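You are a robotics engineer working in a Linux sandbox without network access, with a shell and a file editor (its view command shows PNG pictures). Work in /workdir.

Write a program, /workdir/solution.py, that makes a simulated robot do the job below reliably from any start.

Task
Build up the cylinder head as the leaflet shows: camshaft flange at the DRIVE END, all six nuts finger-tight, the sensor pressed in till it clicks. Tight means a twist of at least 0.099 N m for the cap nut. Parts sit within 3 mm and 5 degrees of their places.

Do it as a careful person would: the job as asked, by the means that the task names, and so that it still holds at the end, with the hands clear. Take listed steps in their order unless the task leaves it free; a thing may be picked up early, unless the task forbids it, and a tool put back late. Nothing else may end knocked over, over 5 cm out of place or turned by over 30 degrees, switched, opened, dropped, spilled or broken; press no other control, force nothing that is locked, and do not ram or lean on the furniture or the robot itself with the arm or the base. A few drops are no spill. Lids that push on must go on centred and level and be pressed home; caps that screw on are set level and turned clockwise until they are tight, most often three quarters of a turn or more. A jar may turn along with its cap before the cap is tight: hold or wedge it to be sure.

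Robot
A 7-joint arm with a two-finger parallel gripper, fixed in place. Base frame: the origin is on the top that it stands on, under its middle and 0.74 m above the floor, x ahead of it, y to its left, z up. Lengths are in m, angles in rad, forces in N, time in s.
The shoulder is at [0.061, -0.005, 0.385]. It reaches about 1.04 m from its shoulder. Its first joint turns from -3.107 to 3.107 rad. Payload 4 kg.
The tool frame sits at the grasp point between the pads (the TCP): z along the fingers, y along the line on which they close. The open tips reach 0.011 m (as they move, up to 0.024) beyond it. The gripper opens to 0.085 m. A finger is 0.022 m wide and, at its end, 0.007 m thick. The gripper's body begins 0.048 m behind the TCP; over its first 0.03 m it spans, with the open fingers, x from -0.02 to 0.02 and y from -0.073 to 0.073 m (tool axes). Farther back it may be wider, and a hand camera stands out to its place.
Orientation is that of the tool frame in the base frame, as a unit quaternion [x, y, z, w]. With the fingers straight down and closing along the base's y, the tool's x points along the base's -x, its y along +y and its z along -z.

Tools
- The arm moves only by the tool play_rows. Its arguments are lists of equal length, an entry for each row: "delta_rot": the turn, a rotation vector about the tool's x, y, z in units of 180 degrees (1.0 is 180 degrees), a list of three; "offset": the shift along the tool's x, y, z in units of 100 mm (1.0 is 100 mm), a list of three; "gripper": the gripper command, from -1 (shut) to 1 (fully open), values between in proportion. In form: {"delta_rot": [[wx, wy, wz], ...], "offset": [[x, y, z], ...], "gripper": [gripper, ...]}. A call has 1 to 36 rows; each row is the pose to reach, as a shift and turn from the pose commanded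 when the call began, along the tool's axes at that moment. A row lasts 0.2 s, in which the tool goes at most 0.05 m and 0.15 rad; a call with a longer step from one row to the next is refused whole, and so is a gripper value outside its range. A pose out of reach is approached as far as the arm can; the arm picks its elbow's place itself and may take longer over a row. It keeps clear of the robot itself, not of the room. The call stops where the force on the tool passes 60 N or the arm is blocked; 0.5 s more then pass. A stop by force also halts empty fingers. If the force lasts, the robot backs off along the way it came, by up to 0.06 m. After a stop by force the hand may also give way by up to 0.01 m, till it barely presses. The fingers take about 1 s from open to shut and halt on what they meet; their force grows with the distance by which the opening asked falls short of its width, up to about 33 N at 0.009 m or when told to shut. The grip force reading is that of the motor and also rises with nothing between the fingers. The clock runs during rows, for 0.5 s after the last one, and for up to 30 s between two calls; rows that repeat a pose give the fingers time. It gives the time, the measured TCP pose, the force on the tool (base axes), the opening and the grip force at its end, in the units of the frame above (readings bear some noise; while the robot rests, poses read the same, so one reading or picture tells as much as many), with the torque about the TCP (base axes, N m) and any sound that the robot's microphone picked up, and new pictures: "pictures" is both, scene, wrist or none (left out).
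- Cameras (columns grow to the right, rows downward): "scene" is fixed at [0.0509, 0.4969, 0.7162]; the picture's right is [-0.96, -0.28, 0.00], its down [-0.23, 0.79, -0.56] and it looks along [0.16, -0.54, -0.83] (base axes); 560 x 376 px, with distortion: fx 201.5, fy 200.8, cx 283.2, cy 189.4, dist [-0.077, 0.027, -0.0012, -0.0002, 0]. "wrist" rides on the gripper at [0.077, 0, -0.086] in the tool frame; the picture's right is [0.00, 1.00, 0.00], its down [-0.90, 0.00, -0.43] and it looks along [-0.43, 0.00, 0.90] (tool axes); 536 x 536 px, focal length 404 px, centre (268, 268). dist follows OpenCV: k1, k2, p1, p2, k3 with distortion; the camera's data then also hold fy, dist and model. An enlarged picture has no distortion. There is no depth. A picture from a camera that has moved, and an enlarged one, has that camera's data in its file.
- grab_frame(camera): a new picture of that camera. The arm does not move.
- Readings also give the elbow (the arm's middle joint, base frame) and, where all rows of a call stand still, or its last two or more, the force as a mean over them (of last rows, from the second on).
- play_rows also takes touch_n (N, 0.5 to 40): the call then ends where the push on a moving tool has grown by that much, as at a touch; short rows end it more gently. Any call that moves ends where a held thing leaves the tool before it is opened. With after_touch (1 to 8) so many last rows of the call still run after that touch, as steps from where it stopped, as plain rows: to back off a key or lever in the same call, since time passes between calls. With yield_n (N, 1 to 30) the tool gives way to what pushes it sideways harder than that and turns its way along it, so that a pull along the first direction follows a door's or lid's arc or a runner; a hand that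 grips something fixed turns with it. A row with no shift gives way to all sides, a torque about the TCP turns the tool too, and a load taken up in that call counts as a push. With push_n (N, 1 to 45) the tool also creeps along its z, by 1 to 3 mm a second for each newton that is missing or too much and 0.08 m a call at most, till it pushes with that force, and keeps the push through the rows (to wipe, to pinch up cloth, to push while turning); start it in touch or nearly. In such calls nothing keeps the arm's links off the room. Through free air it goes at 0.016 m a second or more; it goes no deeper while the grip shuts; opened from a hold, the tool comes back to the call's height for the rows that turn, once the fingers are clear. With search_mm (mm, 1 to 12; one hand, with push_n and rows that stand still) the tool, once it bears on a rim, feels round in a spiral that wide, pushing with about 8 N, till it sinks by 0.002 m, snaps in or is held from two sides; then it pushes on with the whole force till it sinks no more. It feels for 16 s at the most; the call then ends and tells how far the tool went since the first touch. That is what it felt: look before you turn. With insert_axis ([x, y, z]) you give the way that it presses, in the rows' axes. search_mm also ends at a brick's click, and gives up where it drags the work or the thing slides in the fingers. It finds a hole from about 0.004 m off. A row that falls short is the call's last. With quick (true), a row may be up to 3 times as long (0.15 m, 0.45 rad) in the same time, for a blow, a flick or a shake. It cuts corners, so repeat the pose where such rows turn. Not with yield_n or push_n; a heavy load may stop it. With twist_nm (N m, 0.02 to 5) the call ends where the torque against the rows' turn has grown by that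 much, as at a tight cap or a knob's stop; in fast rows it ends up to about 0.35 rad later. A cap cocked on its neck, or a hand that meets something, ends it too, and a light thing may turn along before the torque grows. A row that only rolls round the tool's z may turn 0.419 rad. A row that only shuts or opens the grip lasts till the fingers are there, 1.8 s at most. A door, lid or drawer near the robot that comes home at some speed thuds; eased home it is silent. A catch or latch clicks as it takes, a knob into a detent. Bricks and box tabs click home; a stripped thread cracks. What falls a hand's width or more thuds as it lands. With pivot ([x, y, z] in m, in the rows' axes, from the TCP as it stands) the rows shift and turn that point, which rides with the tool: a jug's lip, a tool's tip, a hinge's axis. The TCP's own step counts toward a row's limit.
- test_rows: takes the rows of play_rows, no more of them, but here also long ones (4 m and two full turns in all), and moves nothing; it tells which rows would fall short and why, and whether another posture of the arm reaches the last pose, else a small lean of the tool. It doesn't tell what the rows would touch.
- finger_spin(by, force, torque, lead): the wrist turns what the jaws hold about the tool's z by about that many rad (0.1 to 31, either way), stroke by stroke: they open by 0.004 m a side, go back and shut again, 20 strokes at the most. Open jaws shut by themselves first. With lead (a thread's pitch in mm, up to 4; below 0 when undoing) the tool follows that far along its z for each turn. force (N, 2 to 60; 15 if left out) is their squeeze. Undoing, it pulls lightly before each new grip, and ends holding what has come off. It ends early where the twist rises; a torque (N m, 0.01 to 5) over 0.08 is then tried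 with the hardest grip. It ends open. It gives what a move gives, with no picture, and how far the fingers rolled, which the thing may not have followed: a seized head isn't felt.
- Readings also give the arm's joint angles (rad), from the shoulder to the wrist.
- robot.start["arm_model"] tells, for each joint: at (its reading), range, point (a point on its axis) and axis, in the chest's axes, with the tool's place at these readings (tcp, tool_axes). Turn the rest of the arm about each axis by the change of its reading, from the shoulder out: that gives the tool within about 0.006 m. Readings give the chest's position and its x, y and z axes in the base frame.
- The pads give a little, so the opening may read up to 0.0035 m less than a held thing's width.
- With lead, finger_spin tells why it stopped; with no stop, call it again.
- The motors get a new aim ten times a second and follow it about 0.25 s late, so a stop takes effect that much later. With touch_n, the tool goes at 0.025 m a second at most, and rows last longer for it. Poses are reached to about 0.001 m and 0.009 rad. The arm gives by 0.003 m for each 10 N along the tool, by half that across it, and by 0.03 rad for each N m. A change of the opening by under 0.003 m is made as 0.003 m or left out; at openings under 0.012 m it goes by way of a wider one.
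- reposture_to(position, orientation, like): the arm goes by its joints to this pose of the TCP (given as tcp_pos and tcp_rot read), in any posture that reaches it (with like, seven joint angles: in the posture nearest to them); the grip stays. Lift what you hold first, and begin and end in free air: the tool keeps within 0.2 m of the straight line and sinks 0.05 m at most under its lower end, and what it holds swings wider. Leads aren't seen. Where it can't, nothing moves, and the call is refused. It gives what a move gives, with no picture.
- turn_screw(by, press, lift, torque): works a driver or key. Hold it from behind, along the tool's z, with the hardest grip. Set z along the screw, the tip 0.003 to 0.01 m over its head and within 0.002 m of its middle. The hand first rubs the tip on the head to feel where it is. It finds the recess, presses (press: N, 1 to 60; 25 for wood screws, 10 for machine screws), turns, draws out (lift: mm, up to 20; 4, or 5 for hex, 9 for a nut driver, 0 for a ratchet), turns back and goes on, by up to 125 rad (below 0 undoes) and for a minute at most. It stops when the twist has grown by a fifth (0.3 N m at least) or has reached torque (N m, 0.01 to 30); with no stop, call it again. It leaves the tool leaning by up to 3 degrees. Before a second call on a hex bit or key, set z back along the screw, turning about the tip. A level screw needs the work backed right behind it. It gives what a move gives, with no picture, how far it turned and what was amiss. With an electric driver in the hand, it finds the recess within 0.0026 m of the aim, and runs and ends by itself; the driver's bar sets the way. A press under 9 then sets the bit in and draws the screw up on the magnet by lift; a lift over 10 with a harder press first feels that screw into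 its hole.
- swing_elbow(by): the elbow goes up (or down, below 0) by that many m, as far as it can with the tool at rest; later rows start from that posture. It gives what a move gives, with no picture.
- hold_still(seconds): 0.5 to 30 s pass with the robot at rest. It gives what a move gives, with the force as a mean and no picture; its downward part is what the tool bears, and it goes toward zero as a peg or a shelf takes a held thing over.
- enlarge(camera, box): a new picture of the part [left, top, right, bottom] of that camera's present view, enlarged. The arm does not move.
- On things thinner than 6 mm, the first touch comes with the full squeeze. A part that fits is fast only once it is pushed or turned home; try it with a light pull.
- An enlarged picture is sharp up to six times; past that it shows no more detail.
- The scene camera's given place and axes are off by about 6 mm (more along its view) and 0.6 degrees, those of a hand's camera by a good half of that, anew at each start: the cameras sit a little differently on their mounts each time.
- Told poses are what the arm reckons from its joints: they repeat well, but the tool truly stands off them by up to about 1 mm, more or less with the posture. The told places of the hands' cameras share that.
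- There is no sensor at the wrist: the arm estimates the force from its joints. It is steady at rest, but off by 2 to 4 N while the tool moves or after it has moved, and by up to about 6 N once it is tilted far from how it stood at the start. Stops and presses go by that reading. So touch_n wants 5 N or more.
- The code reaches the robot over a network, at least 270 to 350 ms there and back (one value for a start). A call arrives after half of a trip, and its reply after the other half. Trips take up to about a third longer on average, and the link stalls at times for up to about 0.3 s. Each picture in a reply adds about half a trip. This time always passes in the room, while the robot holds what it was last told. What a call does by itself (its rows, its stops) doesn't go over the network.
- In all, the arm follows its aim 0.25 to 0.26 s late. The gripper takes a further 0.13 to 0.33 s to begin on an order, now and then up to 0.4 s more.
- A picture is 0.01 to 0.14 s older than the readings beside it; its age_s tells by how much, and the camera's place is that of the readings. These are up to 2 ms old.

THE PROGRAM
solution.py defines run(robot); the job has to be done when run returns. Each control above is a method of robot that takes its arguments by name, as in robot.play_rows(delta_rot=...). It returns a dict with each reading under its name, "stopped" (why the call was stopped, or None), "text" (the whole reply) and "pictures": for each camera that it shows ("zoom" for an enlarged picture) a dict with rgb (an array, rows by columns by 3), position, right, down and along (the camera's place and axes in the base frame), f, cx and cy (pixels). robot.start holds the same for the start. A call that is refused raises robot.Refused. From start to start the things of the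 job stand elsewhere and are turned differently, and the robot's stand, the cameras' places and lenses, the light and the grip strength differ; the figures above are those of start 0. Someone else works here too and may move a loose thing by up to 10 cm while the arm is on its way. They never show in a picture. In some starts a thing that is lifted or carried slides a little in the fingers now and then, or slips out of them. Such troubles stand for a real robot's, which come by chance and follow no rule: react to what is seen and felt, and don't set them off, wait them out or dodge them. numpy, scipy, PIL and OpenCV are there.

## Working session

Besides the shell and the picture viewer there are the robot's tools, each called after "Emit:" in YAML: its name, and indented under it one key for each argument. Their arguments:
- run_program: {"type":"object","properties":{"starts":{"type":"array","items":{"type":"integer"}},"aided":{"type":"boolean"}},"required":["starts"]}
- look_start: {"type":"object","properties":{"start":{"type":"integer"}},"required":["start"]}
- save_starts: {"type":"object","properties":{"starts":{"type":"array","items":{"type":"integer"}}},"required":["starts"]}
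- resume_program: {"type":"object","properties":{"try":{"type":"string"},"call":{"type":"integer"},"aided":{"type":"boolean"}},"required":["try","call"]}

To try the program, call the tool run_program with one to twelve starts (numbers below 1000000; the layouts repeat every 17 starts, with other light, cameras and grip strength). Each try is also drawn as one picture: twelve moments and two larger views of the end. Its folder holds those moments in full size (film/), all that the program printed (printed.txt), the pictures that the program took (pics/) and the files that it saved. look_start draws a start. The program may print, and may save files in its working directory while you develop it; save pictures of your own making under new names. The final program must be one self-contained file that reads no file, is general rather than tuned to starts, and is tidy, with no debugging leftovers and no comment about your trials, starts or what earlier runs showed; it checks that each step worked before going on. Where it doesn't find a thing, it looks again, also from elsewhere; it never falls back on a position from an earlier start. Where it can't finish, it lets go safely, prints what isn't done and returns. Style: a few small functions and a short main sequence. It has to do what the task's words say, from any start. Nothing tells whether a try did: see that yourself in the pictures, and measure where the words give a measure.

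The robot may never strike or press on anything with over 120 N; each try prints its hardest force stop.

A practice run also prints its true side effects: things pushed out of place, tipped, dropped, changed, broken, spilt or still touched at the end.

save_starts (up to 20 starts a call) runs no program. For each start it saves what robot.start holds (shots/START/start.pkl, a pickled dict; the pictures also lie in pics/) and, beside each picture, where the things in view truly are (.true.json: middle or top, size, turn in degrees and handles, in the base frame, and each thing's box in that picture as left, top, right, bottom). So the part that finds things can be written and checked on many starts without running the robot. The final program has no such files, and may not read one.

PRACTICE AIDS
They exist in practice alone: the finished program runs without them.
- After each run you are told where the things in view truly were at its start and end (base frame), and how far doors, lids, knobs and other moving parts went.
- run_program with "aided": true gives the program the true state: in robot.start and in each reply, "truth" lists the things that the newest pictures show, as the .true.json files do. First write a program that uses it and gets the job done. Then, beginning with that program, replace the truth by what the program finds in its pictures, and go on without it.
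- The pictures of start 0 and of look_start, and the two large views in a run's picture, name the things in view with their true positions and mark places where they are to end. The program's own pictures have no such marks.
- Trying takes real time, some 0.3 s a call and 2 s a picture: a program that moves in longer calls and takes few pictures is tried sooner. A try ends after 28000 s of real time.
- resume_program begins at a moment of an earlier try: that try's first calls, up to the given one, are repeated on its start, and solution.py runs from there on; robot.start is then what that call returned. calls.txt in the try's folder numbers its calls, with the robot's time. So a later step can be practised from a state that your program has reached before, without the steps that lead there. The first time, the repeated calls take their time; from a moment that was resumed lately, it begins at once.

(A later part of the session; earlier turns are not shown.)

```bash
cd /workdir && cat dev/src/15_find.py dev/src/20_arm.py
```

```text
# ---------------------------------------------------------------- finding things

def facing(edges, eye):
    return edges[(np.einsum("nij,nj->ni", edges[:, 2:], eye - edges[:, 0]) > 0).all(axis=1)]


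def visible_edges(view, edges, obstacles):
    edges = facing(edges, view.camera.pos)
    edges = edges[view.inside(view.project(edges[:, 0]))]
    return edges[~hidden(view.camera.pos, edges[:, 0], np.concatenate([view.fingers, obstacles]))]


def edge_normals(view, edges):
    return unit(view.project(edges[:, 0] + 1e-4 * edges[:, 1]) - view.project(edges[:, 0]))[:, ::-1] * [1, -1]


def nearest_edges(view, edges, reach):
    """Look across each edge for its image: the strength and offset (pixels) found, and pixels per metre of motion."""
    points = edges[:, 0]
    pixels, normals = view.project(points), edge_normals(view, edges)
    slopes = np.stack([((view.project(points + 1e-4 * axis) - pixels) * normals).sum(axis=1) for axis in (X, Y, Z)], 1) / 1e-4
    window = max(reach * np.median(np.linalg.norm(slopes, axis=1)), 0.8)
    offsets = np.linspace(-2 * window, 2 * window, 2 * int(max(2 * window, 8)) + 1)
    field = view.sample(view.field, pixels[:, None] + offsets[:, None] * normals[:, None])
    strengths = np.einsum("nkc,nc->nk", field, doubled(normals)) * np.exp(-0.5 * (offsets / window) ** 2)
    weights = np.exp(12 * (strengths - strengths.max(axis=1, keepdims=True)))
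    return strengths.max(axis=1).clip(0), weights @ offsets / weights.sum(axis=1), slopes, window


def fit(thing, views, obstacles, doubt, frame=np.eye(3), start=np.zeros(6), reaches=(1.5, 1, 0.7, 0.5, 0.35, 0.25, 0.25)):
    """Move a thing till its edges lie on those in the pictures. `doubt` is how unsure its pose is, in `frame`."""
    to_base = np.kron(np.eye(2), frame) * doubt
    step, strengths = start / doubt, np.zeros(0)
    for reach in reaches:
        pose = thing.pose.nudged(to_base @ step)
        seen = [(view, visible_edges(view, pose.carry(thing.kind.edges), obstacles)) for view in views]
        normal, pull, strengths = np.eye(6), -step, np.zeros(0)
        for view, edges in seen:
            if len(edges) > 10:
                strength, offset, slopes, window = nearest_edges(view, edges, reach / 1000)
                rows = np.c_[slopes, np.cross(edges[:, 0] - pose.pos, slopes)] @ to_base
                weighted = rows.T * strength ** 2 / (window ** 2 + offset ** 2)
                normal, pull, strengths = normal + weighted @ rows, pull + weighted @ offset, np.r_[strengths, strength]
        step = step + np.linalg.solve(normal, pull)
    return Thing(thing.kind, thing.pose.nudged(to_base @ step), strengths.sum() / (len(strengths) + 10))


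def mean_over(marks, views, obstacles, tone=None, shifts=np.zeros((1, 3))):
    """For each shift, the mean of a tone, or else of the edge strength, over the marks in sight; NaN if too few are."""
    total, count = np.zeros(len(shifts)), 0
    for view in views:
        shown = visible_edges(view, marks, obstacles)
        if len(shown):
            samples = view.sample(view.field if tone is None else view.tones, view.project(shown[:, :1] + shifts))
            weights = doubled(edge_normals(view, shown)) if tone is None else np.tile(tone, (len(shown), 1))
            total, count = total + np.einsum("nkc,nc->k", samples, weights), count + len(shown)
    return total / count if count > 5 else total * np.nan


def likeness(thing, views, obstacles, shifts=np.zeros((1, 3))):
    """For each shift of a fallen thing, how well its edges show, and the tones of its surfaces where they tell."""
    def mean(marks, tone=None, behind=NOTHING):
        return mean_over(thing.pose.carry(marks), views, np.concatenate([obstacles, thing.pose.carry(behind)]), tone, shifts)

    edges = thing.kind.edges
    lengthwise = np.abs(edges[:, 1, 2]) > 0.5
    if thing.kind is TAPPET:
        contrast = mean(SHINE, LIGHT) - mean(ROUND_SHINE, LIGHT, round_solid(14, -13, 13))
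        scores = 0.3 + 0.11 * (mean(edges[~lengthwise]) + contrast)
    elif thing.kind is SENSOR:
        flange = round_solid(11, -7, -3)
        green = mean(GREEN_RING, GREEN, flange) - mean(STEEL, GREEN, flange)
        contrast = mean(STEEL, LIGHT, flange) - mean(BLACK, LIGHT)
        scores = np.cbrt((mean(edges) + 0.5 * mean(edges[lengthwise])).clip(0) * green.clip(0, 1) * contrast.clip(0, 0.7))
    else:
        scores = mean(edges)
    return np.nan_to_num(scores) * (not overlaps(thing, obstacles))


def swept(thing, views, obstacles):
    """The three level turns of a fallen thing, each with a small level shift, that the pictures bear out best."""
    kind, found = thing.kind, []
    shifts = np.array(list(itertools.product(*[np.arange(-6, 7) * 0.0015] * 2, [0])))
    pivot, span = -0.013 * Z * (kind is SENSOR), np.pi / (2 if kind in (TAPPET, NUT) else 1)
    for yaw in heading(thing.pose.rot[:, 2]) + np.arange(-span, span, np.pi / 24):
        pose = Pose(thing.pose(pivot), turn(Z * yaw) @ kind.resting(1).rot) @ Pose(-pivot)
        scores = likeness(Thing(kind, pose), views, obstacles, shifts)
        found.append(Thing(kind, pose.shifted(shifts[scores.argmax()]), scores.max()))
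    return sorted(found, key=lambda other: -other.score)[:3]


def mosaic(views, area, z, obstacles, feature):
    """The mean of a feature over the views as seen from straight above, and the pose of its first pixel.

    `area` is a flat box, which is raised by z."""
    size = (2 * np.linalg.norm(area[1:3], axis=1) / MAP_PIXEL).astype(int)
    corner = Pose(area[0] - area[1] - area[2] + z * Z, unit(area[1:]).T)
    cells = corner(np.dstack(np.meshgrid(*[np.arange(3, n, 6) for n in size], [0])) * MAP_PIXEL)
    total, count = 0, np.zeros(size[::-1], np.float32)
    for view in views:
        seen = view.inside(view.project(cells))
        seen[seen] = ~hidden(view.camera.pos, cells[seen], np.concatenate([view.fingers, obstacles]))
        seen = cv2.resize(seen.astype(np.float32), size, interpolation=cv2.INTER_NEAREST)
        total, count = total + feature(view.from_above(corner, MAP_PIXEL, size)) * seen[..., None], count + seen
    plain = total.sum(axis=(0, 1)) / (count.sum() + 1)
    return (total + 0.01 * plain) / (count[..., None] + 0.01), corner


def peaks(image, count):
    """Columns and rows of the highest local maxima."""
    found = np.argwhere((image == cv2.dilate(image, np.ones((7, 7)))) & (image > 0.1 * image.max()))
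    return found[np.argsort(-image[tuple(found.T)])[:count], ::-1]


def top_view(kind, quarters, yaw):
    """Groups of marks that all show on a thing from above; a mark is a point and the weights of the features there."""
    if quarters in kind.paint:
        return [np.c_[spun(yaw)(kind.paint[quarters][:, :3]), kind.paint[quarters][:, 3:]]]
    edges = facing(kind.resting(quarters).carry(kind.edges), 5 * Z)
    edges = edges[np.abs(edges[:, 1, 2]) < 0.9]
    lengthwise = np.abs(edges[:, 1, 0]) > np.abs(edges[:, 1, 1])
    groups = [spun(yaw).carry(edges[which]) for which in (lengthwise, ~lengthwise)]
    return [np.c_[group[:, 0], -doubled(unit(group[:, 1, :2])) / len(group)] for group in groups]


def guesses(kind, quarters, views, area, obstacles, count):
    """Rough places where the looks of a thing, tipped by so many quarter turns, match the pictures best."""
    points = np.vstack(top_view(kind, quarters, 0))[:, :3]
    radius, height = np.linalg.norm(points[:, :2], axis=1).max(), np.median(points[:, 2])
    image, corner = mosaic(views, area, height, obstacles, tones if quarters in kind.paint else edge_field)
    shrink = 1 + int(radius / 0.1)
    pixel, period = MAP_PIXEL * shrink, 2 * np.pi if quarters == 1 else kind.yaw_span
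    image, half = cv2.blur(image, (shrink, shrink))[::shrink, ::shrink], int(radius / pixel) + 3
    best, yaws = np.zeros((2, *image.shape[:2]), np.float32)
    image = cv2.copyMakeBorder(image, half, half, half, half, cv2.BORDER_REPLICATE)

    def matched(marks):
        columns, rows = np.round(marks[:, :2] / pixel + half).astype(int).T
        template = np.zeros((2 * half + 1, 2 * half + 1, image.shape[2]), np.float32)
        np.add.at(template, (rows, columns), marks[:, 3:])
        return cv2.matchTemplate(image, cv2.GaussianBlur(template, (0, 0), 0.6), cv2.TM_CCORR).clip(0)

    for yaw in np.linspace(-period / 2, period / 2, int(period * radius / pixel / 2.5) + 1, endpoint=False):
        match = np.prod([matched(marks) for marks in top_view(kind, quarters, yaw)], axis=0)
        yaws[match > best], best = yaw, np.maximum(best, match)
    return [Thing(kind, corner @ Pose([x * pixel, y * pixel, -height]) @ spun(yaws[y, x]) @ kind.resting(quarters), best[y, x])
            for x, y in peaks(best, count)]


def solids(things):
    return np.concatenate([thing.solid for thing in things] + [NOTHING])


def overlaps(thing, obstacles):
    return clearances([thing.pose], thing.kind.solid, obstacles).min(initial=0) < (-0.01 if thing.fallen else -0.006)


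def best_fit(thing, views, obstacles, spread=0.004):
    """The best of several fits, begun up to `spread` away from the thing's pose."""
    views = [view for view in views if view.inside(view.project(thing.pose.pos))]
    starts = [np.zeros(3)] + [side * spread * axis for axis in (X, Y, Z) for side in (1, -1) if spread]
    best = max((fit(thing, views, obstacles, ROUGH_DOUBT, start=np.r_[start, 0, 0, 0],
                    reaches=(3, 2, 1.5, 1, 0.7, 0.5, 0.35, 0.3)) for start in starts), key=lambda fitted: fitted.score)
    if angle_between(best.upward, Z) < 0.07:
        best.pose = Pose(best.pose.pos, shortest_turn(best.upward, Z) @ best.pose.rot)
    if best.kind is SENSOR and not mean_over(best.pose.carry(BLACK), views, obstacles, LIGHT)[0] < BLACK_TONE:
        best.score = 0.0
    return best


def locate(thing, views, obstacles, spread):
    """The thing as the pictures show it near its supposed pose; one that has fallen over may point any way."""
    if not thing.fallen:
        return best_fit(thing, views, obstacles, spread)
    views = [view for view in views if view.inside(view.project(thing.pose.pos))]
    starts = swept(thing, views, obstacles)
    fits = [best_fit(start, views, obstacles, 0) for start in [thing, *starts]]
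    if thing.kind in (TAPPET, SENSOR):
        fits = starts + [replace(one, score=likeness(one, views, obstacles)[0]) for one in fits]
    if thing.kind is TAPPET:
        fits.append(best_fit(Thing(TAPPET, Pose(starts[0].pose.pos - 0.0025 * Z)), views, obstacles))
    return max(fits, key=lambda one: one.score)


def right_way_round(camshaft, views, obstacles):
    """Of a camshaft and the same one end for end, the one whose ends match the pictures better."""
    fits = [camshaft]
    for spread in (0.011, 0.006, 0.011, 0.006, 0.003):
        fits.append(best_fit(Thing(CAMSHAFT, fits[-1].pose @ Pose(rot=turn(X * np.pi))), views, obstacles, spread))
    ends = replace(CAMSHAFT, edges=CAMSHAFT.edges[np.abs(CAMSHAFT.edges[:, 0, 2]) > 0.165])
    scores = [fit(Thing(ends, one.pose), views, obstacles, ROUGH_DOUBT / 10, reaches=(0.7, 0.5)).score for one in fits[-2:]]
    best = fits[-2:][np.argmax(scores)]
    return replace(best, score=(best.score + max(scores)) / 2)


def wrong_side_up(tappet, view, obstacles):
    """Whether a standing tappet's top plainly shows the other face than it is thought to: one has a darker disc."""
    circles = tappet.pose(np.pad(polygon(24), ((0, 0), (0, 1))) * [[[0.0105]], [[0.0135]]]) + 0.013 * tappet.upward
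    shown = ~hidden(view.camera.pos, circles[1], np.concatenate([view.fingers, obstacles]))
    if tappet.quarters == 1 or shown.sum() < 12:
        return False
    middle, rim = view.sample(view.grey, view.project(circles[:, shown]))
    if tappet.quarters == 2:
        return np.median(rim - middle) > 18
    return np.median(middle) < 195 and np.median(rim - middle) < 8


def find(kind, views, area, obstacles, count=1, ways=(0,)):
    """Up to `count` things of a kind that rest on `area`, tipped by any of these numbers of quarter turns."""
    found, best = [], []
    for quarters in ways:
        painted = quarters in kind.paint
        free = (guess for guess in guesses(kind, quarters, views, area, obstacles, 40) if painted or not overlaps(guess, obstacles))
        for guess in itertools.islice(free, 3 if painted else count + 3):
            thing = right_way_round(guess, views, obstacles) if kind is CAMSHAFT else locate(guess, views, obstacles, 0.006 * painted)
            found.append((thing.score + 0.15 * painted * guess.score, thing))
    for _, thing in sorted(found, key=lambda pair: -pair[0]):
        if thing.plausible and not overlaps(thing, np.concatenate([obstacles, solids(best)])):
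            best.append(thing)
    return best[:count]


# ---------------------------------------------------------------- the arm

class Arm:
    """Absolute moves and pictures on top of the robot's controls."""

    def __init__(self, robot):
        self.robot, self.reply = robot, robot.start
        self.shoulder = np.array(robot.start["chest position"]) + [*robot.start["arm_model"]["point"][0][:2], 0]
        self.aim, self.opening, self.mount = self.pose, 0.085, np.zeros(6)
        self.clicked = False

    @property
    def pose(self):
        return Pose(self.reply["tcp_pos"], Rotation.from_quat(self.reply["tcp_rot"]).as_matrix())

    @property
    def width(self):
        return self.reply["width"]

    def call(self, control, **arguments):
        try:
            return getattr(self.robot, control)(**arguments)
        except self.robot.Refused as refusal:
            raise Mishap(f"{control} was refused: {refusal}") from refusal

    def look(self):
        return View(self.call("grab_frame", camera="wrist")["pictures"]["wrist"], self.pose, self.width, self.mount)

    def wrist(self, pose):
        """The way from the shoulder to the wrist."""
        return pose.pos - HAND_LENGTH * pose.rot[:, 2] - self.shoulder

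    def strain(self, pose):
        """How near a pose takes the arm, elbow up, to its limits; infinite beyond them."""
        reach = self.wrist(pose)
        span = np.linalg.norm(reach)
        if not 0.25 < span < 0.725 or np.hypot(*reach[:2]) < 0.15:
            return np.inf
        bend = np.arccos((span ** 2 - UPPER_ARM ** 2 - FOREARM ** 2) / (2 * UPPER_ARM * FOREARM))
        pitch = np.arccos(reach[2] / span) - np.arctan2(FOREARM * np.sin(bend), UPPER_ARM + FOREARM * np.cos(bend))
        hand = turn(-Y * (pitch + bend)) @ turn(-Z * heading(reach)) @ pose.rot
        swivel = np.arctan(hand[1, 2] / (hand[0, 2] + 1e-9)) if hand[2, 2] < 0.97 else 0.0
        last_joint = wrap(swivel - heading([hand[1, 1] + hand[0, 0], hand[1, 0] - hand[0, 1]]) + np.pi)
        roll = max(abs(self.polar(pose)[5]), abs(last_joint))
        eye = np.linalg.norm(self.shoulder + reach - self.robot.start["pictures"]["scene"]["position"])
        margins = np.array([(span - 0.25) / 0.06, (0.725 - span) / 0.03, (1.95 - np.arccos(np.clip(hand[2, 2], -1, 1))) / 0.2,
                            (2.9 - roll) / 0.4, (1.6 - heading(reach)) / 0.2, (eye - 0.1) / 0.06])
        sideways = (8 if hand[0, 2] > 0.25 else 30) * hand[1, 2] ** 2
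        return np.inf if margins.min() < 0 else 3 * (np.clip(1 - margins, 0, 1) ** 2).sum() + 0.2 * roll + sideways

    def polar(self, pose):
        """A pose as bearing, radius and height of the TCP, tilt (two numbers) and roll; roll 0 has the camera outward."""
        out = pose.pos - self.shoulder
        rot = turn(-Z * heading(out)) @ pose.rot
        hinge = np.cross(-Z, rot[:, 2])
        tilt = hinge * np.arccos(np.clip(-rot[2, 2], -1, 1)) / max(np.linalg.norm(hinge), 1e-9)
        return np.r_[heading(out), np.hypot(*out[:2]), pose.pos[2], tilt[:2], heading((turn(-tilt) @ rot)[:, 0])]

    def from_polar(self, c):
        rot = turn(Z * c[0]) @ turn([c[3], c[4], 0]) @ pointing_down(c[5])
        return Pose(self.shoulder + c[1] * level(c[0]), rot).at_height(c[2])

    def arc(self, end, via=(), step=0.047):
        """Poses from here to `end`, round the robot or over evenly spaced points, and never through the wrist's stop."""
        a, b = self.polar(self.aim), self.polar(end)
        a[5] -= 2 * np.pi * round((a[5] - self.reply["joint angles"][6]) / (2 * np.pi))
        places = np.array([a, *[self.polar(Pose(point, end.rot)) for point in via], b]).T[:2]
        for count in itertools.count(int(abs(b[5] - a[5]) / 0.15) + 1):
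            track = np.linspace(a, b, count + 1).T
            track[:2] = [np.interp(np.linspace(0, len(via) + 1, count + 1), range(len(via) + 2), c) for c in places]
            poses = [self.from_polar(c) for c in track.T]
            if all(row_length(p, q, step) < 1 for p, q in zip(poses, poses[1:])):
                return [self.aim] + [self.within_reach(pose) for pose in poses[1:-1]] + [end]

    def within_reach(self, pose):
        reach = self.wrist(pose) * [1, 1, 0]
        return pose.shifted(unit(reach) * np.clip(np.linalg.norm(reach), 0.28, 0.7) - reach)

    def play(self, rows, **options):
        """Pass through these poses; gives the reason for a stop, or None."""
        for i in range(0, len(rows), 36):
            steps, last = [self.aim.inverse() @ row for row in rows[i:i + 36]], rows[i:i + 36][-1]
            self.reply = self.call(
                "play_rows", delta_rot=[(turn_vector(s.rot) / np.pi).tolist() for s in steps],
                offset=[(s.pos * 10).tolist() for s in steps],
                gripper=[float(np.clip(self.opening / 0.0425 - 1, -1, 1))] * len(steps), **options)
            self.clicked |= "snap" in self.reply["text"] or "click" in self.reply["text"]
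            stop = self.reply["stopped"] or ("out of reach" if "short by" in self.reply["text"] else None)
            if stop and "on the row's line" in self.reply["text"] and "touch_n" in options:
                way = unit(last.pos - self.aim.pos)
                self.aim = last.shifted(way * (way @ (self.pose.pos - last.pos)))
            elif stop or "push_n" in options or row_length(last, self.pose) > 0.1:
                self.aim = self.pose
            else:
                self.aim = last.nudged(0.3 * difference(last, self.pose))
            if stop:
                return stop
        return None

    def move(self, *poses, step=0.047):
        """Go through free air, along straight lines from pose to pose."""
        stop = self.play(through([self.aim, *poses], step))
        if stop:
            raise Mishap(stop)

    def feel(self, pose, force=6):
        """Go straight towards a pose till something is touched; tells whether it was."""
        return bool(self.play(straight(self.aim, pose, 0.01), touch_n=force))

    def push(self, force, rows=2, **options):
        """Press straight down."""
        self.play([self.aim] * rows, push_n=force, insert_axis=(-self.aim.rot[2]).tolist(), **options)

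    def grip(self, opening):
        self.opening = opening
        self.play([self.aim])

    def raise_elbow(self):
        """Bring the elbow back over the arm if it has drifted aside, towards the room's walls."""
        for _ in range(3):
            if abs(unit(np.cross(Z, self.wrist(self.pose))) @ (self.reply["elbow"] - self.shoulder)) > 0.09:
                self.reply = self.call("swing_elbow", by=0.2)
                self.aim = self.pose

    @property
    def wrist_flipped(self):
        return abs(self.reply["joint angles"][4]) > 1.9 and self.reply["joint angles"][5] < 0

    def unwind(self):
        """Rise clear of everything and go by the joints to a plain posture."""
        bearing, radius = self.polar(self.aim)[:2]
        high = self.aim.shifted(level(bearing) * (np.clip(radius, 0.38, 0.55) - radius)).at_height(0.36)
        self.play(through([self.aim, self.aim.raised(0.1), high]))
        bearing = float(np.clip(bearing, -1, 0.7))
        home = self.from_polar([bearing, 0.45, 0.36, 0, 0, 0])
        self.reply = self.call("reposture_to", position=home.pos.tolist(), like=[bearing, 0.3, 0, 1.6, 0, 1.2, 0],
                               orientation=Rotation.from_matrix(home.rot).as_quat().tolist())
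        self.aim = self.pose


def difference(a, b):
    """The nudge that takes pose a to pose b."""
    return np.r_[b.pos - a.pos, turn_vector(b.rot @ a.rot.T)]


def row_length(a, b, step=0.047):
    """The way from one pose to another, in longest rows."""
    return max(np.linalg.norm(b.pos - a.pos) / step, np.linalg.norm(turn_vector(a.rot.T @ b.rot)) / 0.142)


def straight(start, end, step=0.04):
    """Rows along the straight line between two poses."""
    count = max(1, int(np.ceil(row_length(start, end, step))))
    return [start.nudged(difference(start, end) * i / count) for i in range(1, count + 1)]


def through(poses, step=0.047):
    return [row for a, b in zip(poses, poses[1:]) for row in straight(a, b, step)]


def camera_on(target, distance, yaw, lean):
    """The tool pose that has `target` in the middle of the hand camera's picture."""
    rot = pointing_down(yaw, lean)
    return Pose(target - distance * rot @ turn(-Y * CAMERA_PITCH) @ Z - rot @ CAMERA_AT, rot)
```

```bash
cd /workdir && cat dev/src/30_bench.py dev/src/40_plan.py
```

```text
# ---------------------------------------------------------------- the bench and its survey

PARTS = {CAMSHAFT: 1, CAP: 3, TAPPET: 8, NUT: 6, SENSOR: 1}
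SURVEY_SPOTS = ((-0.3, 0.17), (-0.5, 0.05), (-0.33, -0.13), (-0.1, -0.17), (0.13, -0.17), (0.4, -0.1), (0.42, 0.13), (0.1, 0.16))


class Bench:
    """What is known about the things on the bench."""

    def __init__(self):
        self.head, self.fixtures, self.loose, self.fitted, self.spots = Pose(), [], [], [], []
        self.mishaps = 0

    def whim(self):
        """A random cost that makes plans vary the more, the oftener they have failed."""
        return RANDOM.random() * (0.5 + 1.5 * self.mishaps)

    def obstacles(self, *but):
        things = [thing for thing in self.fixtures + self.loose + self.fitted if thing not in but]
        return np.concatenate([solids(things), ROBOT_PLATE])

    def overhang(self):
        """The space under the camshaft's flange, once that is fitted."""
        return self.head.carry(UNDER_FLANGE[:sum(thing.kind is CAMSHAFT for thing in self.fitted)])

    def upright_obstacles(self, *but):
        """The obstacles for a hand that comes from above."""
        return np.concatenate([self.obstacles(*but), self.overhang()])

    def area(self, middle, half_x, half_y, z=0.0015):
        return np.vstack([[*middle[:2], z], (self.head.rot * [half_x, half_y, 0.001]).T])

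    def whole(self):
        return self.area(self.head([0, 0.035, 0]), 0.6, 0.27)

    def missing(self, kind):
        return PARTS[kind] - sum(thing.kind is kind for thing in self.loose + self.fitted)


def route(arm, bench, end):
    """Points on a way to `end` that keeps beside the head, where a dropped part is easily taken again."""
    start, end = bench.head.inverse()([arm.aim.pos, end]) * [1, 1, 0]
    ways = [[start, end]] + [[start, *corner, [end[0], y, 0], end] for y in (-0.12, 0.12)
                             for corner in ([], [[0.27 * np.sign(start[0]), y, 0]])]
    ways = [np.vstack([np.linspace(a, b, int(np.linalg.norm(b - a) / 0.02) + 1, endpoint=False)
                       for a, b in zip(way, way[1:])]) for way in map(np.array, ways)]

    def cost(points):
        over_head = (np.abs(points[:, :2]) < [0.23, 0.085]).all(axis=1)
        at_robot = np.linalg.norm((bench.head(points) - arm.shoulder)[:, :2], axis=1) < 0.27
        return (1 + 5 * over_head + 6 * at_robot).sum()

    return bench.head(min(ways, key=cost))[1:]


def low_path(arm, bench, goal, load, step):
    """Rows over to the goal, no higher than the things on the way ask."""
    moving, obstacles = hand_boxes(arm.width), np.concatenate([bench.obstacles(), LOW_CLUTTER])
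    if load is None:
        path = arm.arc(goal)
    else:
        path, moving = arm.arc(goal, route(arm, bench, goal.pos), step), np.concatenate([moving, load])
        path[1:-1] = [pose.at_height(0) for pose in path[1:-1]]
    levels, needed = np.arange(0.4, 0.04, -0.01), []
    for pose in path:
        free = clearances([pose.at_height(z) for z in levels], moving, obstacles).min(axis=(1, 2)) > 0.014
        needed.append(max(pose.pos[2], levels[max(np.argmin(np.r_[free, False]) - 1, 0)]))
    return through([arm.aim, *[pose.at_height(max(needed[max(i - 1, 0):i + 2])) for i, pose in enumerate(path)], goal], step)


def travel(arm, bench, goal, load=None, step=0.047):
    """Go to the goal, a second time from a plain posture if need be; `load` is the bulk of what the hand holds."""
    for first in (True, False):
        stop = arm.play(low_path(arm, bench, goal, load, step))
        if not stop:
            arm.raise_elbow()
        if first and (stop == "out of reach" or not stop and arm.wrist_flipped):
            arm.unwind()
        elif stop:
            raise Mishap(stop)
        else:
            return


def view_spot(arm, bench, spot, distance, count=1):
    """Pictures with `spot` in their middle: from as nearly straight above as shows it, then from other sides."""
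    bearing, roll_now = heading(spot - arm.shoulder), arm.polar(arm.aim)[5]
    rolls, leans = np.array(list(itertools.product(np.arange(-2.8, 2.81, 0.4), (CAMERA_PITCH, 0.22, 0, -0.2)))).T
    poses = [camera_on(spot, distance, bearing + roll, lean) for roll, lean in zip(rolls, leans)]
    eyes, patch = np.array([pose(CAMERA_AT) for pose in poses]), spot + np.pad(0.012 * polygon(6), ((0, 0), (0, 1))) + 0.005 * Z
    costs = pose_costs(arm, poses, hand_boxes(0.085), bench.obstacles()) + 4 * (CAMERA_PITCH - leans) + 0.5 * np.abs(rolls - roll_now)
    costs += [12 * hidden(eye, patch, solids(bench.fixtures + bench.fitted)).mean() for eye in eyes]
    arm.opening, views = 0.085, []
    while len(views) < count and np.isfinite(costs.min()):
        best = costs.argmin()
        travel(arm, bench, poses[best])
        views.append(arm.look())
        costs += 8 * (1 - np.linalg.norm(eyes - eyes[best], axis=1) / (0.6 * distance)).clip(0)
    return views


def find_head(arm, bench):
    """Look round till the head shows; then fix its pose and the camera's mount from all sides."""
    side, views = np.sign(arm.reply["joint angles"][6]), []

    def look_down(bearing, radius, height, roll):
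        arm.move(*arm.arc(arm.from_polar([bearing, radius, height, 0, 0, side * roll])))
        arm.raise_elbow()
        views.append(arm.look())
        return match_bolt_holes(views)

    arm.raise_elbow()
    fan = itertools.product((0.42, 0.3, 0.55), (0.3, -0.3, 0.8, -0.8, 1.2, -1.3))
    head = next(filter(None, (look_down(bearing, radius, 0.36, 0.6) for radius, bearing in fan)), None)
    if head is None:
        raise Failed("the cylinder head is nowhere to be seen")
    bearing, radius = arm.polar(head)[:2]
    for roll in (2.2, 0.75, -0.75, -2.2):
        head = look_down(bearing, radius, 0.3, roll)
    head, arm.mount = calibrate(views, head)
    bench.head = sensor_end_forward(views, head)
    return views


def survey(arm, bench):
    """Find the head, what stands round it, and the parts."""
    views = find_head(arm, bench)
    for x, y in SURVEY_SPOTS:
        views += view_spot(arm, bench, bench.head([x, y, 0]), 0.42)
    bench.head, arm.mount = calibrate(views, bench.head)
    bench.fixtures = [Thing(HEAD, bench.head)]
    bench.fixtures += guesses(LEAFLET, 0, views, bench.area(bench.head([0, 0.285, 0]), 0.6, 0.165), bench.obstacles(), 1)
    bench.fixtures += find(STAND, views, bench.whole(), bench.obstacles())
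    rest = find(REST, views, bench.whole(), bench.obstacles())
    for kind in PARTS:
        bench.loose += recognise(bench, kind, views, bench.whole(), [1 if kind in (CAMSHAFT, SENSOR) else 0])
    bench.fixtures += rest
    bench.loose.sort(key=lambda thing: -clearances([thing.pose], thing.kind.solid, bench.obstacles(thing), 0.05).min())
    bench.spots = flat_spots(bench, views)


def flat_spots(bench, views):
    """Places on the bench round which no edge shows, such as that of a mat."""
    field, corner = mosaic(views, bench.area(bench.head([0, -0.04, 0]), 0.52, 0.13, 0), 0, bench.obstacles(), edge_field)
    edges = cv2.dilate(np.linalg.norm(cv2.blur(field, (7, 7)), axis=2), np.ones((41, 41)))[::15, ::15, None]
    return corner(np.argwhere(edges < np.quantile(edges, 0.4))[:, [1, 0, 2]] * 15 * MAP_PIXEL)


def recognise(bench, kind, views, area, ways):
    """The parts of a kind that are not yet accounted for and show in these pictures."""
    if kind is SENSOR:
        for stand in [thing for thing in bench.fixtures if thing.kind is STAND]:
            sensor = best_fit(Thing(SENSOR, stand.pose.raised(0.016)), views, bench.obstacles(), 0)
            if sensor.score > 0.4:
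                return [sensor]
    rests = [thing for thing in bench.fixtures if thing.kind is REST and kind is CAMSHAFT]
    return find(kind, views, area, bench.obstacles(*rests), bench.missing(kind), ways)


def search(arm, bench, kind, last=None):
    """Look for a missing part: round the place where it was last known, and now and then over the whole bench."""
    if last and bench.mishaps % 4:
        near, size, distance = last.pose.pos * [1, 1, 0], *((0.35, 0.42) if kind is CAMSHAFT else (0.18, 0.34))
        away = np.sign(bench.head.inverse()(near)[1]) * bench.head.rot[:, 1]
        spots, area = near + [0.08 * bench.head.rot[:, 0], -0.08 * bench.head.rot[:, 0], 0.06 * away], bench.area(near, size, size)
    else:
        spots, area, distance = bench.head([[x, y, 0] for x, y in SURVEY_SPOTS]), bench.whole(), 0.42
    views = [view for spot in spots for view in view_spot(arm, bench, spot, distance)]
    areas = [area] if kind is CAMSHAFT else [area, bench.area(bench.head.pos, 0.205, 0.06, DECK_Z)]
    found = [thing for area in areas for thing in recognise(bench, kind, views, area, [0, 1] if kind is TAPPET else kind.heights)]
    if last and last.pose.pos[2] > DECK_Z - 0.01:
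        found.append(locate(last, views, bench.obstacles(), 0.004))
    for thing in sorted(found, key=lambda thing: -thing.score):
        if bench.missing(kind) and thing.plausible and not overlaps(thing, solids(bench.loose)):
            bench.loose.insert(0, thing)


# ---------------------------------------------------------------- planning a pick and place

@dataclass
class Move:
    """A way to take a thing and put it somewhere."""
    cost: float
    hold: Pose          # the tool's pose in the thing's frame
    width: float
    opening: float = 0.085
    exact: bool = True  # whether the thing will sit squarely between the pads
    goal: Pose = None   # the thing's pose at the end
    final: bool = False  # whether that is its seat


def pose_costs(arm, poses, moving, obstacles, least_gap=-0.001):
    """How awkward and cramped each tool pose is; infinite where it can't be."""
    costs = np.array([max(arm.strain(pose), arm.strain(pose.raised(HOVER))) if pose(CAMERA_NOSE)[2] > 0.008 else np.inf
                      for pose in poses])
    obstacles = np.concatenate([obstacles, ROBOT_COLUMNS, BENCH_TOP])
    for chunk in np.array_split(np.flatnonzero(np.isfinite(costs)), len(poses) // 100 + 1):
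        if len(chunk):
            gaps = clearances([poses[i] for i in chunk], moving, obstacles, 0.008).min(axis=1)
            costs[chunk] += np.where(gaps < least_gap, np.inf, ((0.008 - gaps) / 0.003) ** 2).sum(axis=1)
    return costs


def loose_grips(thing):
    """Grips from all round, for just moving a thing that lies too cramped for a proper one."""
    corners = thing.kind.edges[:, 0]
    axes = [thing.pose.rot.T @ level(yaw) for yaw in np.arange(24) * np.pi / 12]
    return ([(axis, 0.002 * np.ceil(np.ptp(corners @ axis) / 0.002), np.zeros(3), 20) for axis in axes]
            + [(*grip[:3], grip[3] + 12) for grip in thing.kind.grips])


def holds(thing, grips):
    """All ways to lay the fingers on a thing with these grips, as it lies."""
    kind, pose, upward = thing.kind, thing.pose, thing.upward
    leans = np.radians([0, 8, -8, 15, -15, 22, -22, 30, -30, 45, -45, 60, -60])
    asides = (0, 0.005, -0.005) if grips is kind.grips else (0, 0.005, -0.005, 0.009, -0.009)
    for axis, width, point, cost in grips:
        across = pose.rot @ axis
        if abs(across[2]) > 0.55 or width > 0.078:
            continue
        down = unit(across * (across @ upward) - upward)
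        upright = np.c_[np.cross(across, down), across, down]
        for lean, aside in [(0, 0)] if kind is CAMSHAFT else itertools.product(leans, asides):
            rot = upright @ turn(Y * lean)
            corner = [-0.011 * np.clip(lean / (np.pi / 4), -1, 1), 0, tip_reach(width)]
            tool = Pose(pose(point) + upright @ [aside, 0, -kind.tips[thing.quarters]] - rot @ corner, rot)
            if abs(aside) < 0.007 or (abs(lean) < 0.6 and aside * lean <= 0):
                yield Move(cost + 8 * (abs(lean) + abs(across[2])) + 1000 * abs(aside), pose.inverse() @ tool, width,
                           exact=grips is kind.grips)


def picks(arm, bench, thing, grips):
    """The holds that can be reached, cheapest first, with a few for each lean."""
    found, obstacles, options = [], bench.upright_obstacles(thing), list(holds(thing, grips))
    for width in {move.width for move in options}:
        moves = [move for move in options if move.width == width]
        for spare, penalty in ((0.016, 0), (0.008, 4)):
            opening = min(width + spare, 0.085)
            hand = np.concatenate([hand_boxes(opening), hand_boxes(width)[0:4:2]])
            costs = pose_costs(arm, [thing.pose @ move.hold for move in moves], hand, obstacles)
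            found += [replace(move, cost=move.cost + cost + penalty + bench.whim(), opening=opening)
                      for move, cost in zip(moves, costs) if np.isfinite(cost)]
    seen = Counter()
    for move in sorted(found, key=lambda move: move.cost):
        key = (move.width, *np.round((thing.pose @ move.hold).rot[2], 1))
        seen[key] += 1
        if seen[key] <= 2:
            yield move


def best_move(arm, bench, thing, options, goals, lift):
    """The cheapest pair of a hold and a goal; the hand must have room with the thing `lift` above the goal."""
    best, obstacles = Move(np.inf, Pose(), 0), bench.obstacles(thing)
    for move in options:
        usable = [goal for goal in goals if goal.rot[2] @ move.hold.rot[:, 2] < -0.45 and abs(goal.rot[2] @ move.hold.rot[:, 1]) < 0.55]
        if move.cost < best.cost and usable:
            tools = [goal.raised(lift) @ move.hold for goal in usable]
            costs = move.cost + pose_costs(arm, tools, hand_boxes(move.width + 0.008), obstacles)
            costs += [6 * angle_between(tool.rot[:, 2], -Z) + bench.whim() for tool in tools]
            if costs.min() < best.cost:
                best = replace(move, cost=costs.min(), goal=usable[costs.argmin()])
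    return best


def free_spots(arm, bench, thing):
    """Places between the parts where there is room to put a thing down and take it again."""
    probe = boxes(((-20, 20), (-20, 20), (10, 30)))
    room = clearances([Pose(spot) for spot in bench.spots], probe, bench.obstacles(thing), 0.08).min(axis=(1, 2))
    bearings, radii = np.array([arm.polar(Pose(spot, pointing_down(0)))[:2] for spot in bench.spots]).T
    costs = (-4 * room + (np.abs(radii - 0.5) - 0.08).clip(0) + 0.5 * (np.abs(bearings) - 0.8).clip(0)
             + 0.4 * np.linalg.norm(bench.spots - thing.pose.pos, axis=1) + [0.06 * bench.whim() for _ in room])
    return bench.spots[np.argsort(costs)[:2]]


def onward(arm, bench, thing, seat, spots):
    """The best move of a thing into its seat or, if it is tipped, a quarter turn nearer upright; None if it is too awkward."""
    kind, options = thing.kind, list(picks(arm, bench, thing, thing.kind.grips))
    if thing.quarters == min(kind.heights):
        seats = [seat @ spun(2 * np.pi * i / kind.turns) for i in range(kind.turns)]
        move = replace(best_move(arm, bench, thing, options, seats, kind.slack / 2), final=True)
        return move if move.goal and move.cost < options[0].cost + 60 else None
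    goals = [Pose(spot) @ spun(yaw) @ kind.resting(thing.quarters - 1) @ spun(half)
             for spot in spots for yaw in np.arange(12) * np.pi / 6 for half in (0, np.pi)]
    move = best_move(arm, bench, thing, options, goals, 0.008)
    return move if move.cost < 45 else None


def plan(arm, bench, thing, seat):
    """How to move a thing next: onward if that can be, else to a spot from which it can go on."""
    spots = free_spots(arm, bench, thing)
    move = onward(arm, bench, thing, seat, spots)
    if move:
        return move
    options = list(picks(arm, bench, thing, thing.kind.grips))
    if thing.kind is not CAMSHAFT and not (options and options[0].cost < 20):
        options += picks(arm, bench, thing, loose_grips(thing))
    shifts = shift_moves(arm, bench, thing, options, spots)
    for move in shifts[:8]:
        with supposed(thing, move.goal):
            if onward(arm, bench, thing, seat, spots):
                return move
    return shifts[0] if shifts else shove_move(arm, bench, thing)


@contextmanager
def supposed(thing, pose):
    real, thing.pose = thing.pose, pose
    yield
    thing.pose = real


def shift_moves(arm, bench, thing, options, spots):
    """Ways to put a thing on one of the spots with the same side up, cheapest first."""
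    resting = Pose(Z * thing.kind.heights[thing.quarters], shortest_turn(thing.upward, Z) @ thing.pose.rot)
    moves = [best_move(arm, bench, thing, options, [Pose(spot) @ spun(yaw) @ resting for spot in spots], 0.008)
             for yaw in np.arange(12) * np.pi / 6]
    return sorted([move for move in moves if move.goal], key=lambda move: move.cost)


def shove_goals(arm, bench, thing):
    """For each way along the bench, the nearest place to which a thing can slide and where it can be taken."""
    obstacles = bench.obstacles(thing)
    least = min(clearances([thing.pose], thing.kind.solid, obstacles).min(), 0) - 0.001
    for way in level(heading(bench.head.rot[:, 0])) @ np.array([turn(Z * i * np.pi / 4) for i in range(8)]):
        for goal in [thing.pose.shifted(way * distance) for distance in np.arange(0.03, 0.2, 0.025)]:
            if clearances([goal], thing.kind.solid, obstacles).min() < least:
                break
            with supposed(thing, goal):
                pick = next(picks(arm, bench, thing, thing.kind.grips), None)
            if pick and pick.cost < 30:
                yield goal
                break


def best_shove(arm, bench, thing, goal):
    """How to set the shut fingertips behind a thing to push it to `goal`, by a random search that narrows down."""
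    corners, way = thing.pose(thing.kind.edges[:, 0]), goal.pos - thing.pose.pos
    axes = turn(Z * heading(way))
    rear = Pose(thing.pose.pos + unit(way) * ((corners - thing.pose.pos) @ unit(way)).min(), axes).at_height(corners[:, 2].min())
    low = np.array([-0.03, -0.012, 0.004, -0.8, -0.8, -4])
    high = np.array([-0.008, 0.012, 0.65 * np.ptp(corners[:, 2]), 0.8, 0.8, 4])

    def tool(x):
        rot = turn([x[3], x[4], 0]) @ pointing_down(x[5])
        return rear @ Pose(x[:3] + Z * (np.abs(rot[2, :2]) @ [0.011, 0.0075]) - tip_reach(0) * rot[:, 2], rot)

    def costs(samples, least_gap):
        tools = [tool(x) for x in samples]
        return (samples[:, 2] * 500 + np.abs(samples[:, [1, 3, 4]]) @ [500, 6, 6] + sum(
            pose_costs(arm, [pose.shifted(share * way) for pose in tools], hand_boxes(0), obstacles, least_gap)
            for share, obstacles in ((0, bench.upright_obstacles()), (0.5, bench.obstacles(thing)), (1, bench.upright_obstacles(thing)))))

    samples = RANDOM.uniform(low, high, (1500, 6))
    for _ in range(20):
        best = samples[np.argsort(costs(samples, -1))[:30]]
        a, b, c = best[RANDOM.integers(30, size=(3, 150))]
        samples = np.vstack([best, (a + 0.7 * (b - c)).clip(low, high)])
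    final = costs(samples, -0.002)
    return Move(final.min() + 100 * np.linalg.norm(way), thing.pose.inverse() @ tool(samples[final.argmin()]), 0, 0, goal=goal)


def shove_move(arm, bench, thing):
    """The best way to push a thing that the fingers can't get round to a place where they can."""
    moves = [best_shove(arm, bench, thing, goal) for goal in shove_goals(arm, bench, thing)]
    if not any(np.isfinite(move.cost) for move in moves):
        raise Lost(f"there is no room to take the {thing.kind.name}", thing)
    return min(moves, key=lambda move: move.cost)
```

```bash
cd /workdir && cat dev/src/50_handle.py
```

```text
# ---------------------------------------------------------------- handling parts

def look_at(bench, thing, views):
    """The thing's pose in these pictures, near where it is thought to be."""
    obstacles = bench.obstacles(thing)
    seen = [locate(thing, views, obstacles, 0.007 if thing.kind is CAMSHAFT else 0.004)]
    if thing.kind is not CAMSHAFT:
        floor = thing.pose.pos[2] - thing.kind.heights[thing.quarters]
        seen += find(thing.kind, views, bench.area(thing.pose.pos, 0.05, 0.05, floor), obstacles, 1, [thing.quarters])
    best = max(seen, key=lambda other: other.score - 4 * np.linalg.norm(other.pose.pos - thing.pose.pos))
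    if not best.plausible:
        raise Lost(f"the {thing.kind.name} is not where it was", thing)
    if best.kind is TAPPET and wrong_side_up(best, views[0], obstacles):
        return best.pose @ Pose(rot=turn(Y * np.pi))
    if best.kind.yaw_span == 0:
        return Pose(best.pose.pos, shortest_turn(thing.pose.rot[:, 2], best.pose.rot[:, 2]) @ thing.pose.rot)
    return best.pose


def see_both_ends(arm, bench, camshaft):
    views = [view for end in (-0.17, 0.17) for view in view_spot(arm, bench, camshaft.pose(end * Z), 0.32)]
    return right_way_round(camshaft, views, bench.obstacles(camshaft))


def approach(arm, bench, thing, seat):
    """Bring the open hand over a thing, looking and planning anew till the plan fits what is seen."""
    views = view_spot(arm, bench, thing.pose.pos, 0.28, 3) if thing.fallen else []
    if views:
        thing.pose = look_at(bench, thing, views)
    if thing.kind is CAMSHAFT:
        seen = see_both_ends(arm, bench, thing)
        if seen.score < 1.3 * CAMSHAFT.least_score:
            raise Lost("the camshaft is not where it was", thing)
        thing.pose = seen.pose
    for _ in range(4):
        move = plan(arm, bench, thing, seat)
        arm.opening = move.opening
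        planned = thing.pose @ move.hold
        travel(arm, bench, planned.raised(HOVER))
        thing.pose = look_at(bench, thing, views + [arm.look()])
        tool = thing.pose @ move.hold
        room = pose_costs(arm, [planned, tool], hand_boxes(move.opening), bench.upright_obstacles(thing))
        if row_length(planned, tool, 0.006) < 1 and room[1] < room[0] + 10:
            return move
    raise Mishap(f"the {thing.kind.name} shows differently at each look")


def grasp(arm, thing, move):
    """Close the fingers on a thing; on the camshaft they slide off its middle journal into the gap beside it."""
    along = thing.pose.rot[:, 2] * (thing.kind is CAMSHAFT)
    tool = (thing.pose @ move.hold).shifted(0.005 * along * (thing.pose.pos[2] < DECK_Z))
    arm.move(tool.raised(HOVER - 0.015))
    if arm.feel(tool, 8) and arm.pose.pos[2] > tool.pos[2] + 0.002:
        raise Lost(f"the fingers met something above the {thing.kind.name}", thing)
    arm.grip(0)
    for slide in (0.007, 0.003, 0.003, 0.003):
        if thing.kind is CAMSHAFT and 0.023 < arm.width < 0.028:
            arm.grip(0.029)
            arm.move(arm.aim.shifted(-slide * along))
            arm.grip(0)
    closed_well = -(0.0036 if move.exact else 0.3 * move.width) < arm.width - move.width < 0.002
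    move.width = min(move.width, arm.width + 0.001)
    if not closed_well or arm.feel(arm.aim.raised(0.008), 25):
        let_go(arm, thing.kind, move.opening)
        raise Lost(f"the {thing.kind.name} did not come up with the fingers", thing)


def shove(arm, thing, move):
    """Push a thing along the bench with the shut fingertips."""
    arm.feel(thing.pose @ move.hold, 8)
    end = (move.goal @ move.hold).shifted(0.012 * unit(move.goal.pos - thing.pose.pos))
    arm.feel(end.at_height(arm.aim.pos[2]), 12)
    thing.pose = move.goal.shifted((arm.aim.pos - end.pos) * [1, 1, 0])
    arm.move(arm.aim.raised(HOVER))


def carry(arm, bench, kind, move, goal):
    """Take the held thing to `goal`, first out from under the camshaft's flange if it lies there."""
    load, lifted = move.hold.inverse().carry(kind.solid), arm.aim.raised(0.03)
    if kind is not CAMSHAFT and arm.aim.pos[2] < DECK_Z and clearances([lifted], load, bench.overhang()).min(initial=1) < 0.004:
        arm.move(lifted, lifted.shifted(-0.025 * bench.head.rot[:, 0]))
    travel(arm, bench, goal @ move.hold, load, 0.025 if kind is CAMSHAFT else 0.047)
    if not holding(arm, move):
        raise Mishap(f"the {kind.name} has left the fingers")


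def holding(arm, move):
    return arm.width > move.width - 0.005 and "left the tool" not in arm.reply["text"]


def correct_hold(arm, bench, kind, move, view):
    """See how the held thing really sits between the pads, for it may have slid."""
    tool = arm.pose
    for shifts, slides, pitches in (([0], (0, 3, 6), [0]), ((-6, -3, 0, 3, 6), (-3, 0, 3, 6), (-0.2, 0, 0.2))):
        starts = [np.r_[x / 1000 * X - slide / 1000 * tool.rot[2], pitch * Y]
                  for x, slide, pitch in itertools.product(shifts, slides, pitches)]
        seen = max((fit(Thing(kind, tool @ move.hold.inverse()), [view], bench.obstacles(), HELD_DOUBT, tool.rot, start)
                    for start in starts), key=lambda thing: thing.score)
        if seen.score > kind.held_score:
            break
    if seen.score < 0.6 * kind.held_score:
        raise Mishap(f"the {kind.name} sits badly in the fingers")
    move.hold = seen.pose.inverse() @ tool


def let_go(arm, kind, opening):
    """Open the fingers, on the camshaft till they are clear of its lobes, and rise."""
    arm.grip(0.06 if kind is CAMSHAFT else min(opening, 0.085))
    arm.move(arm.aim.raised(HOVER))


def set_aside(arm, bench, kind, move):
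    """Put the held thing down on the bench."""
    carry(arm, bench, kind, move, move.goal.raised(0.025))
    arm.feel((move.goal @ move.hold).raised(-0.004))
    bench.loose.insert(0, Thing(kind, arm.pose @ move.hold.inverse()))


def head_shift(bench, view):
    """How the head's pose, as this picture has it, differs from that of the survey."""
    return fit(Thing(HEAD, bench.head), [view], bench.obstacles(), HEAD_DOUBT).pose @ bench.head.inverse()


def insert(arm, bench, kind, move):
    """Lower the held thing into its seat, feeling for the way in if need be."""
    carry(arm, bench, kind, move, move.goal.raised(kind.entry + 0.02))
    for attempt in range(3):
        view = arm.look()
        correct_hold(arm, bench, kind, move, view)
        tool = head_shift(bench, view) @ move.goal @ move.hold
        arm.move(tool.raised(kind.entry + 0.008))
        arm.feel(tool.raised(-0.003))
        if arm.pose.pos[2] > tool.pos[2] + kind.slack:
            arm.push(10, search_mm=4)
        if arm.pose.pos[2] < tool.pos[2] + kind.slack:
            return
        arm.move(arm.aim.at_height(tool.pos[2] + kind.entry + 0.02))
    raise Mishap(f"the {kind.name} does not go in")


def inspect(arm, bench, kind, seat, most=0.0018):
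    """The seat as seen and the part's height above it. A part that sits askew or higher than `most` is loose again."""
    view, obstacles = arm.look(), bench.obstacles()
    seat = head_shift(bench, view) @ seat
    seen = max((fit(Thing(kind, seat.raised(height) @ spun(yaw)), [view], obstacles, SEATED_DOUBT)
                for height in np.arange(0, most, 0.0025) for yaw in {0, kind.yaw_span / 3, -kind.yaw_span / 3}),
               key=lambda thing: thing.score)
    askew, height = best_fit(seen, [view], obstacles), seen.pose.pos[2] - seat.pos[2]
    if askew.plausible and seen.score > 0.75 * askew.score and height < most:
        return seat, height
    if not askew.plausible:
        raise Lost(f"the {kind.name} is not in its place", seen)
    bench.loose.insert(0, askew)
    raise Loose(f"the {kind.name} is not home")
```

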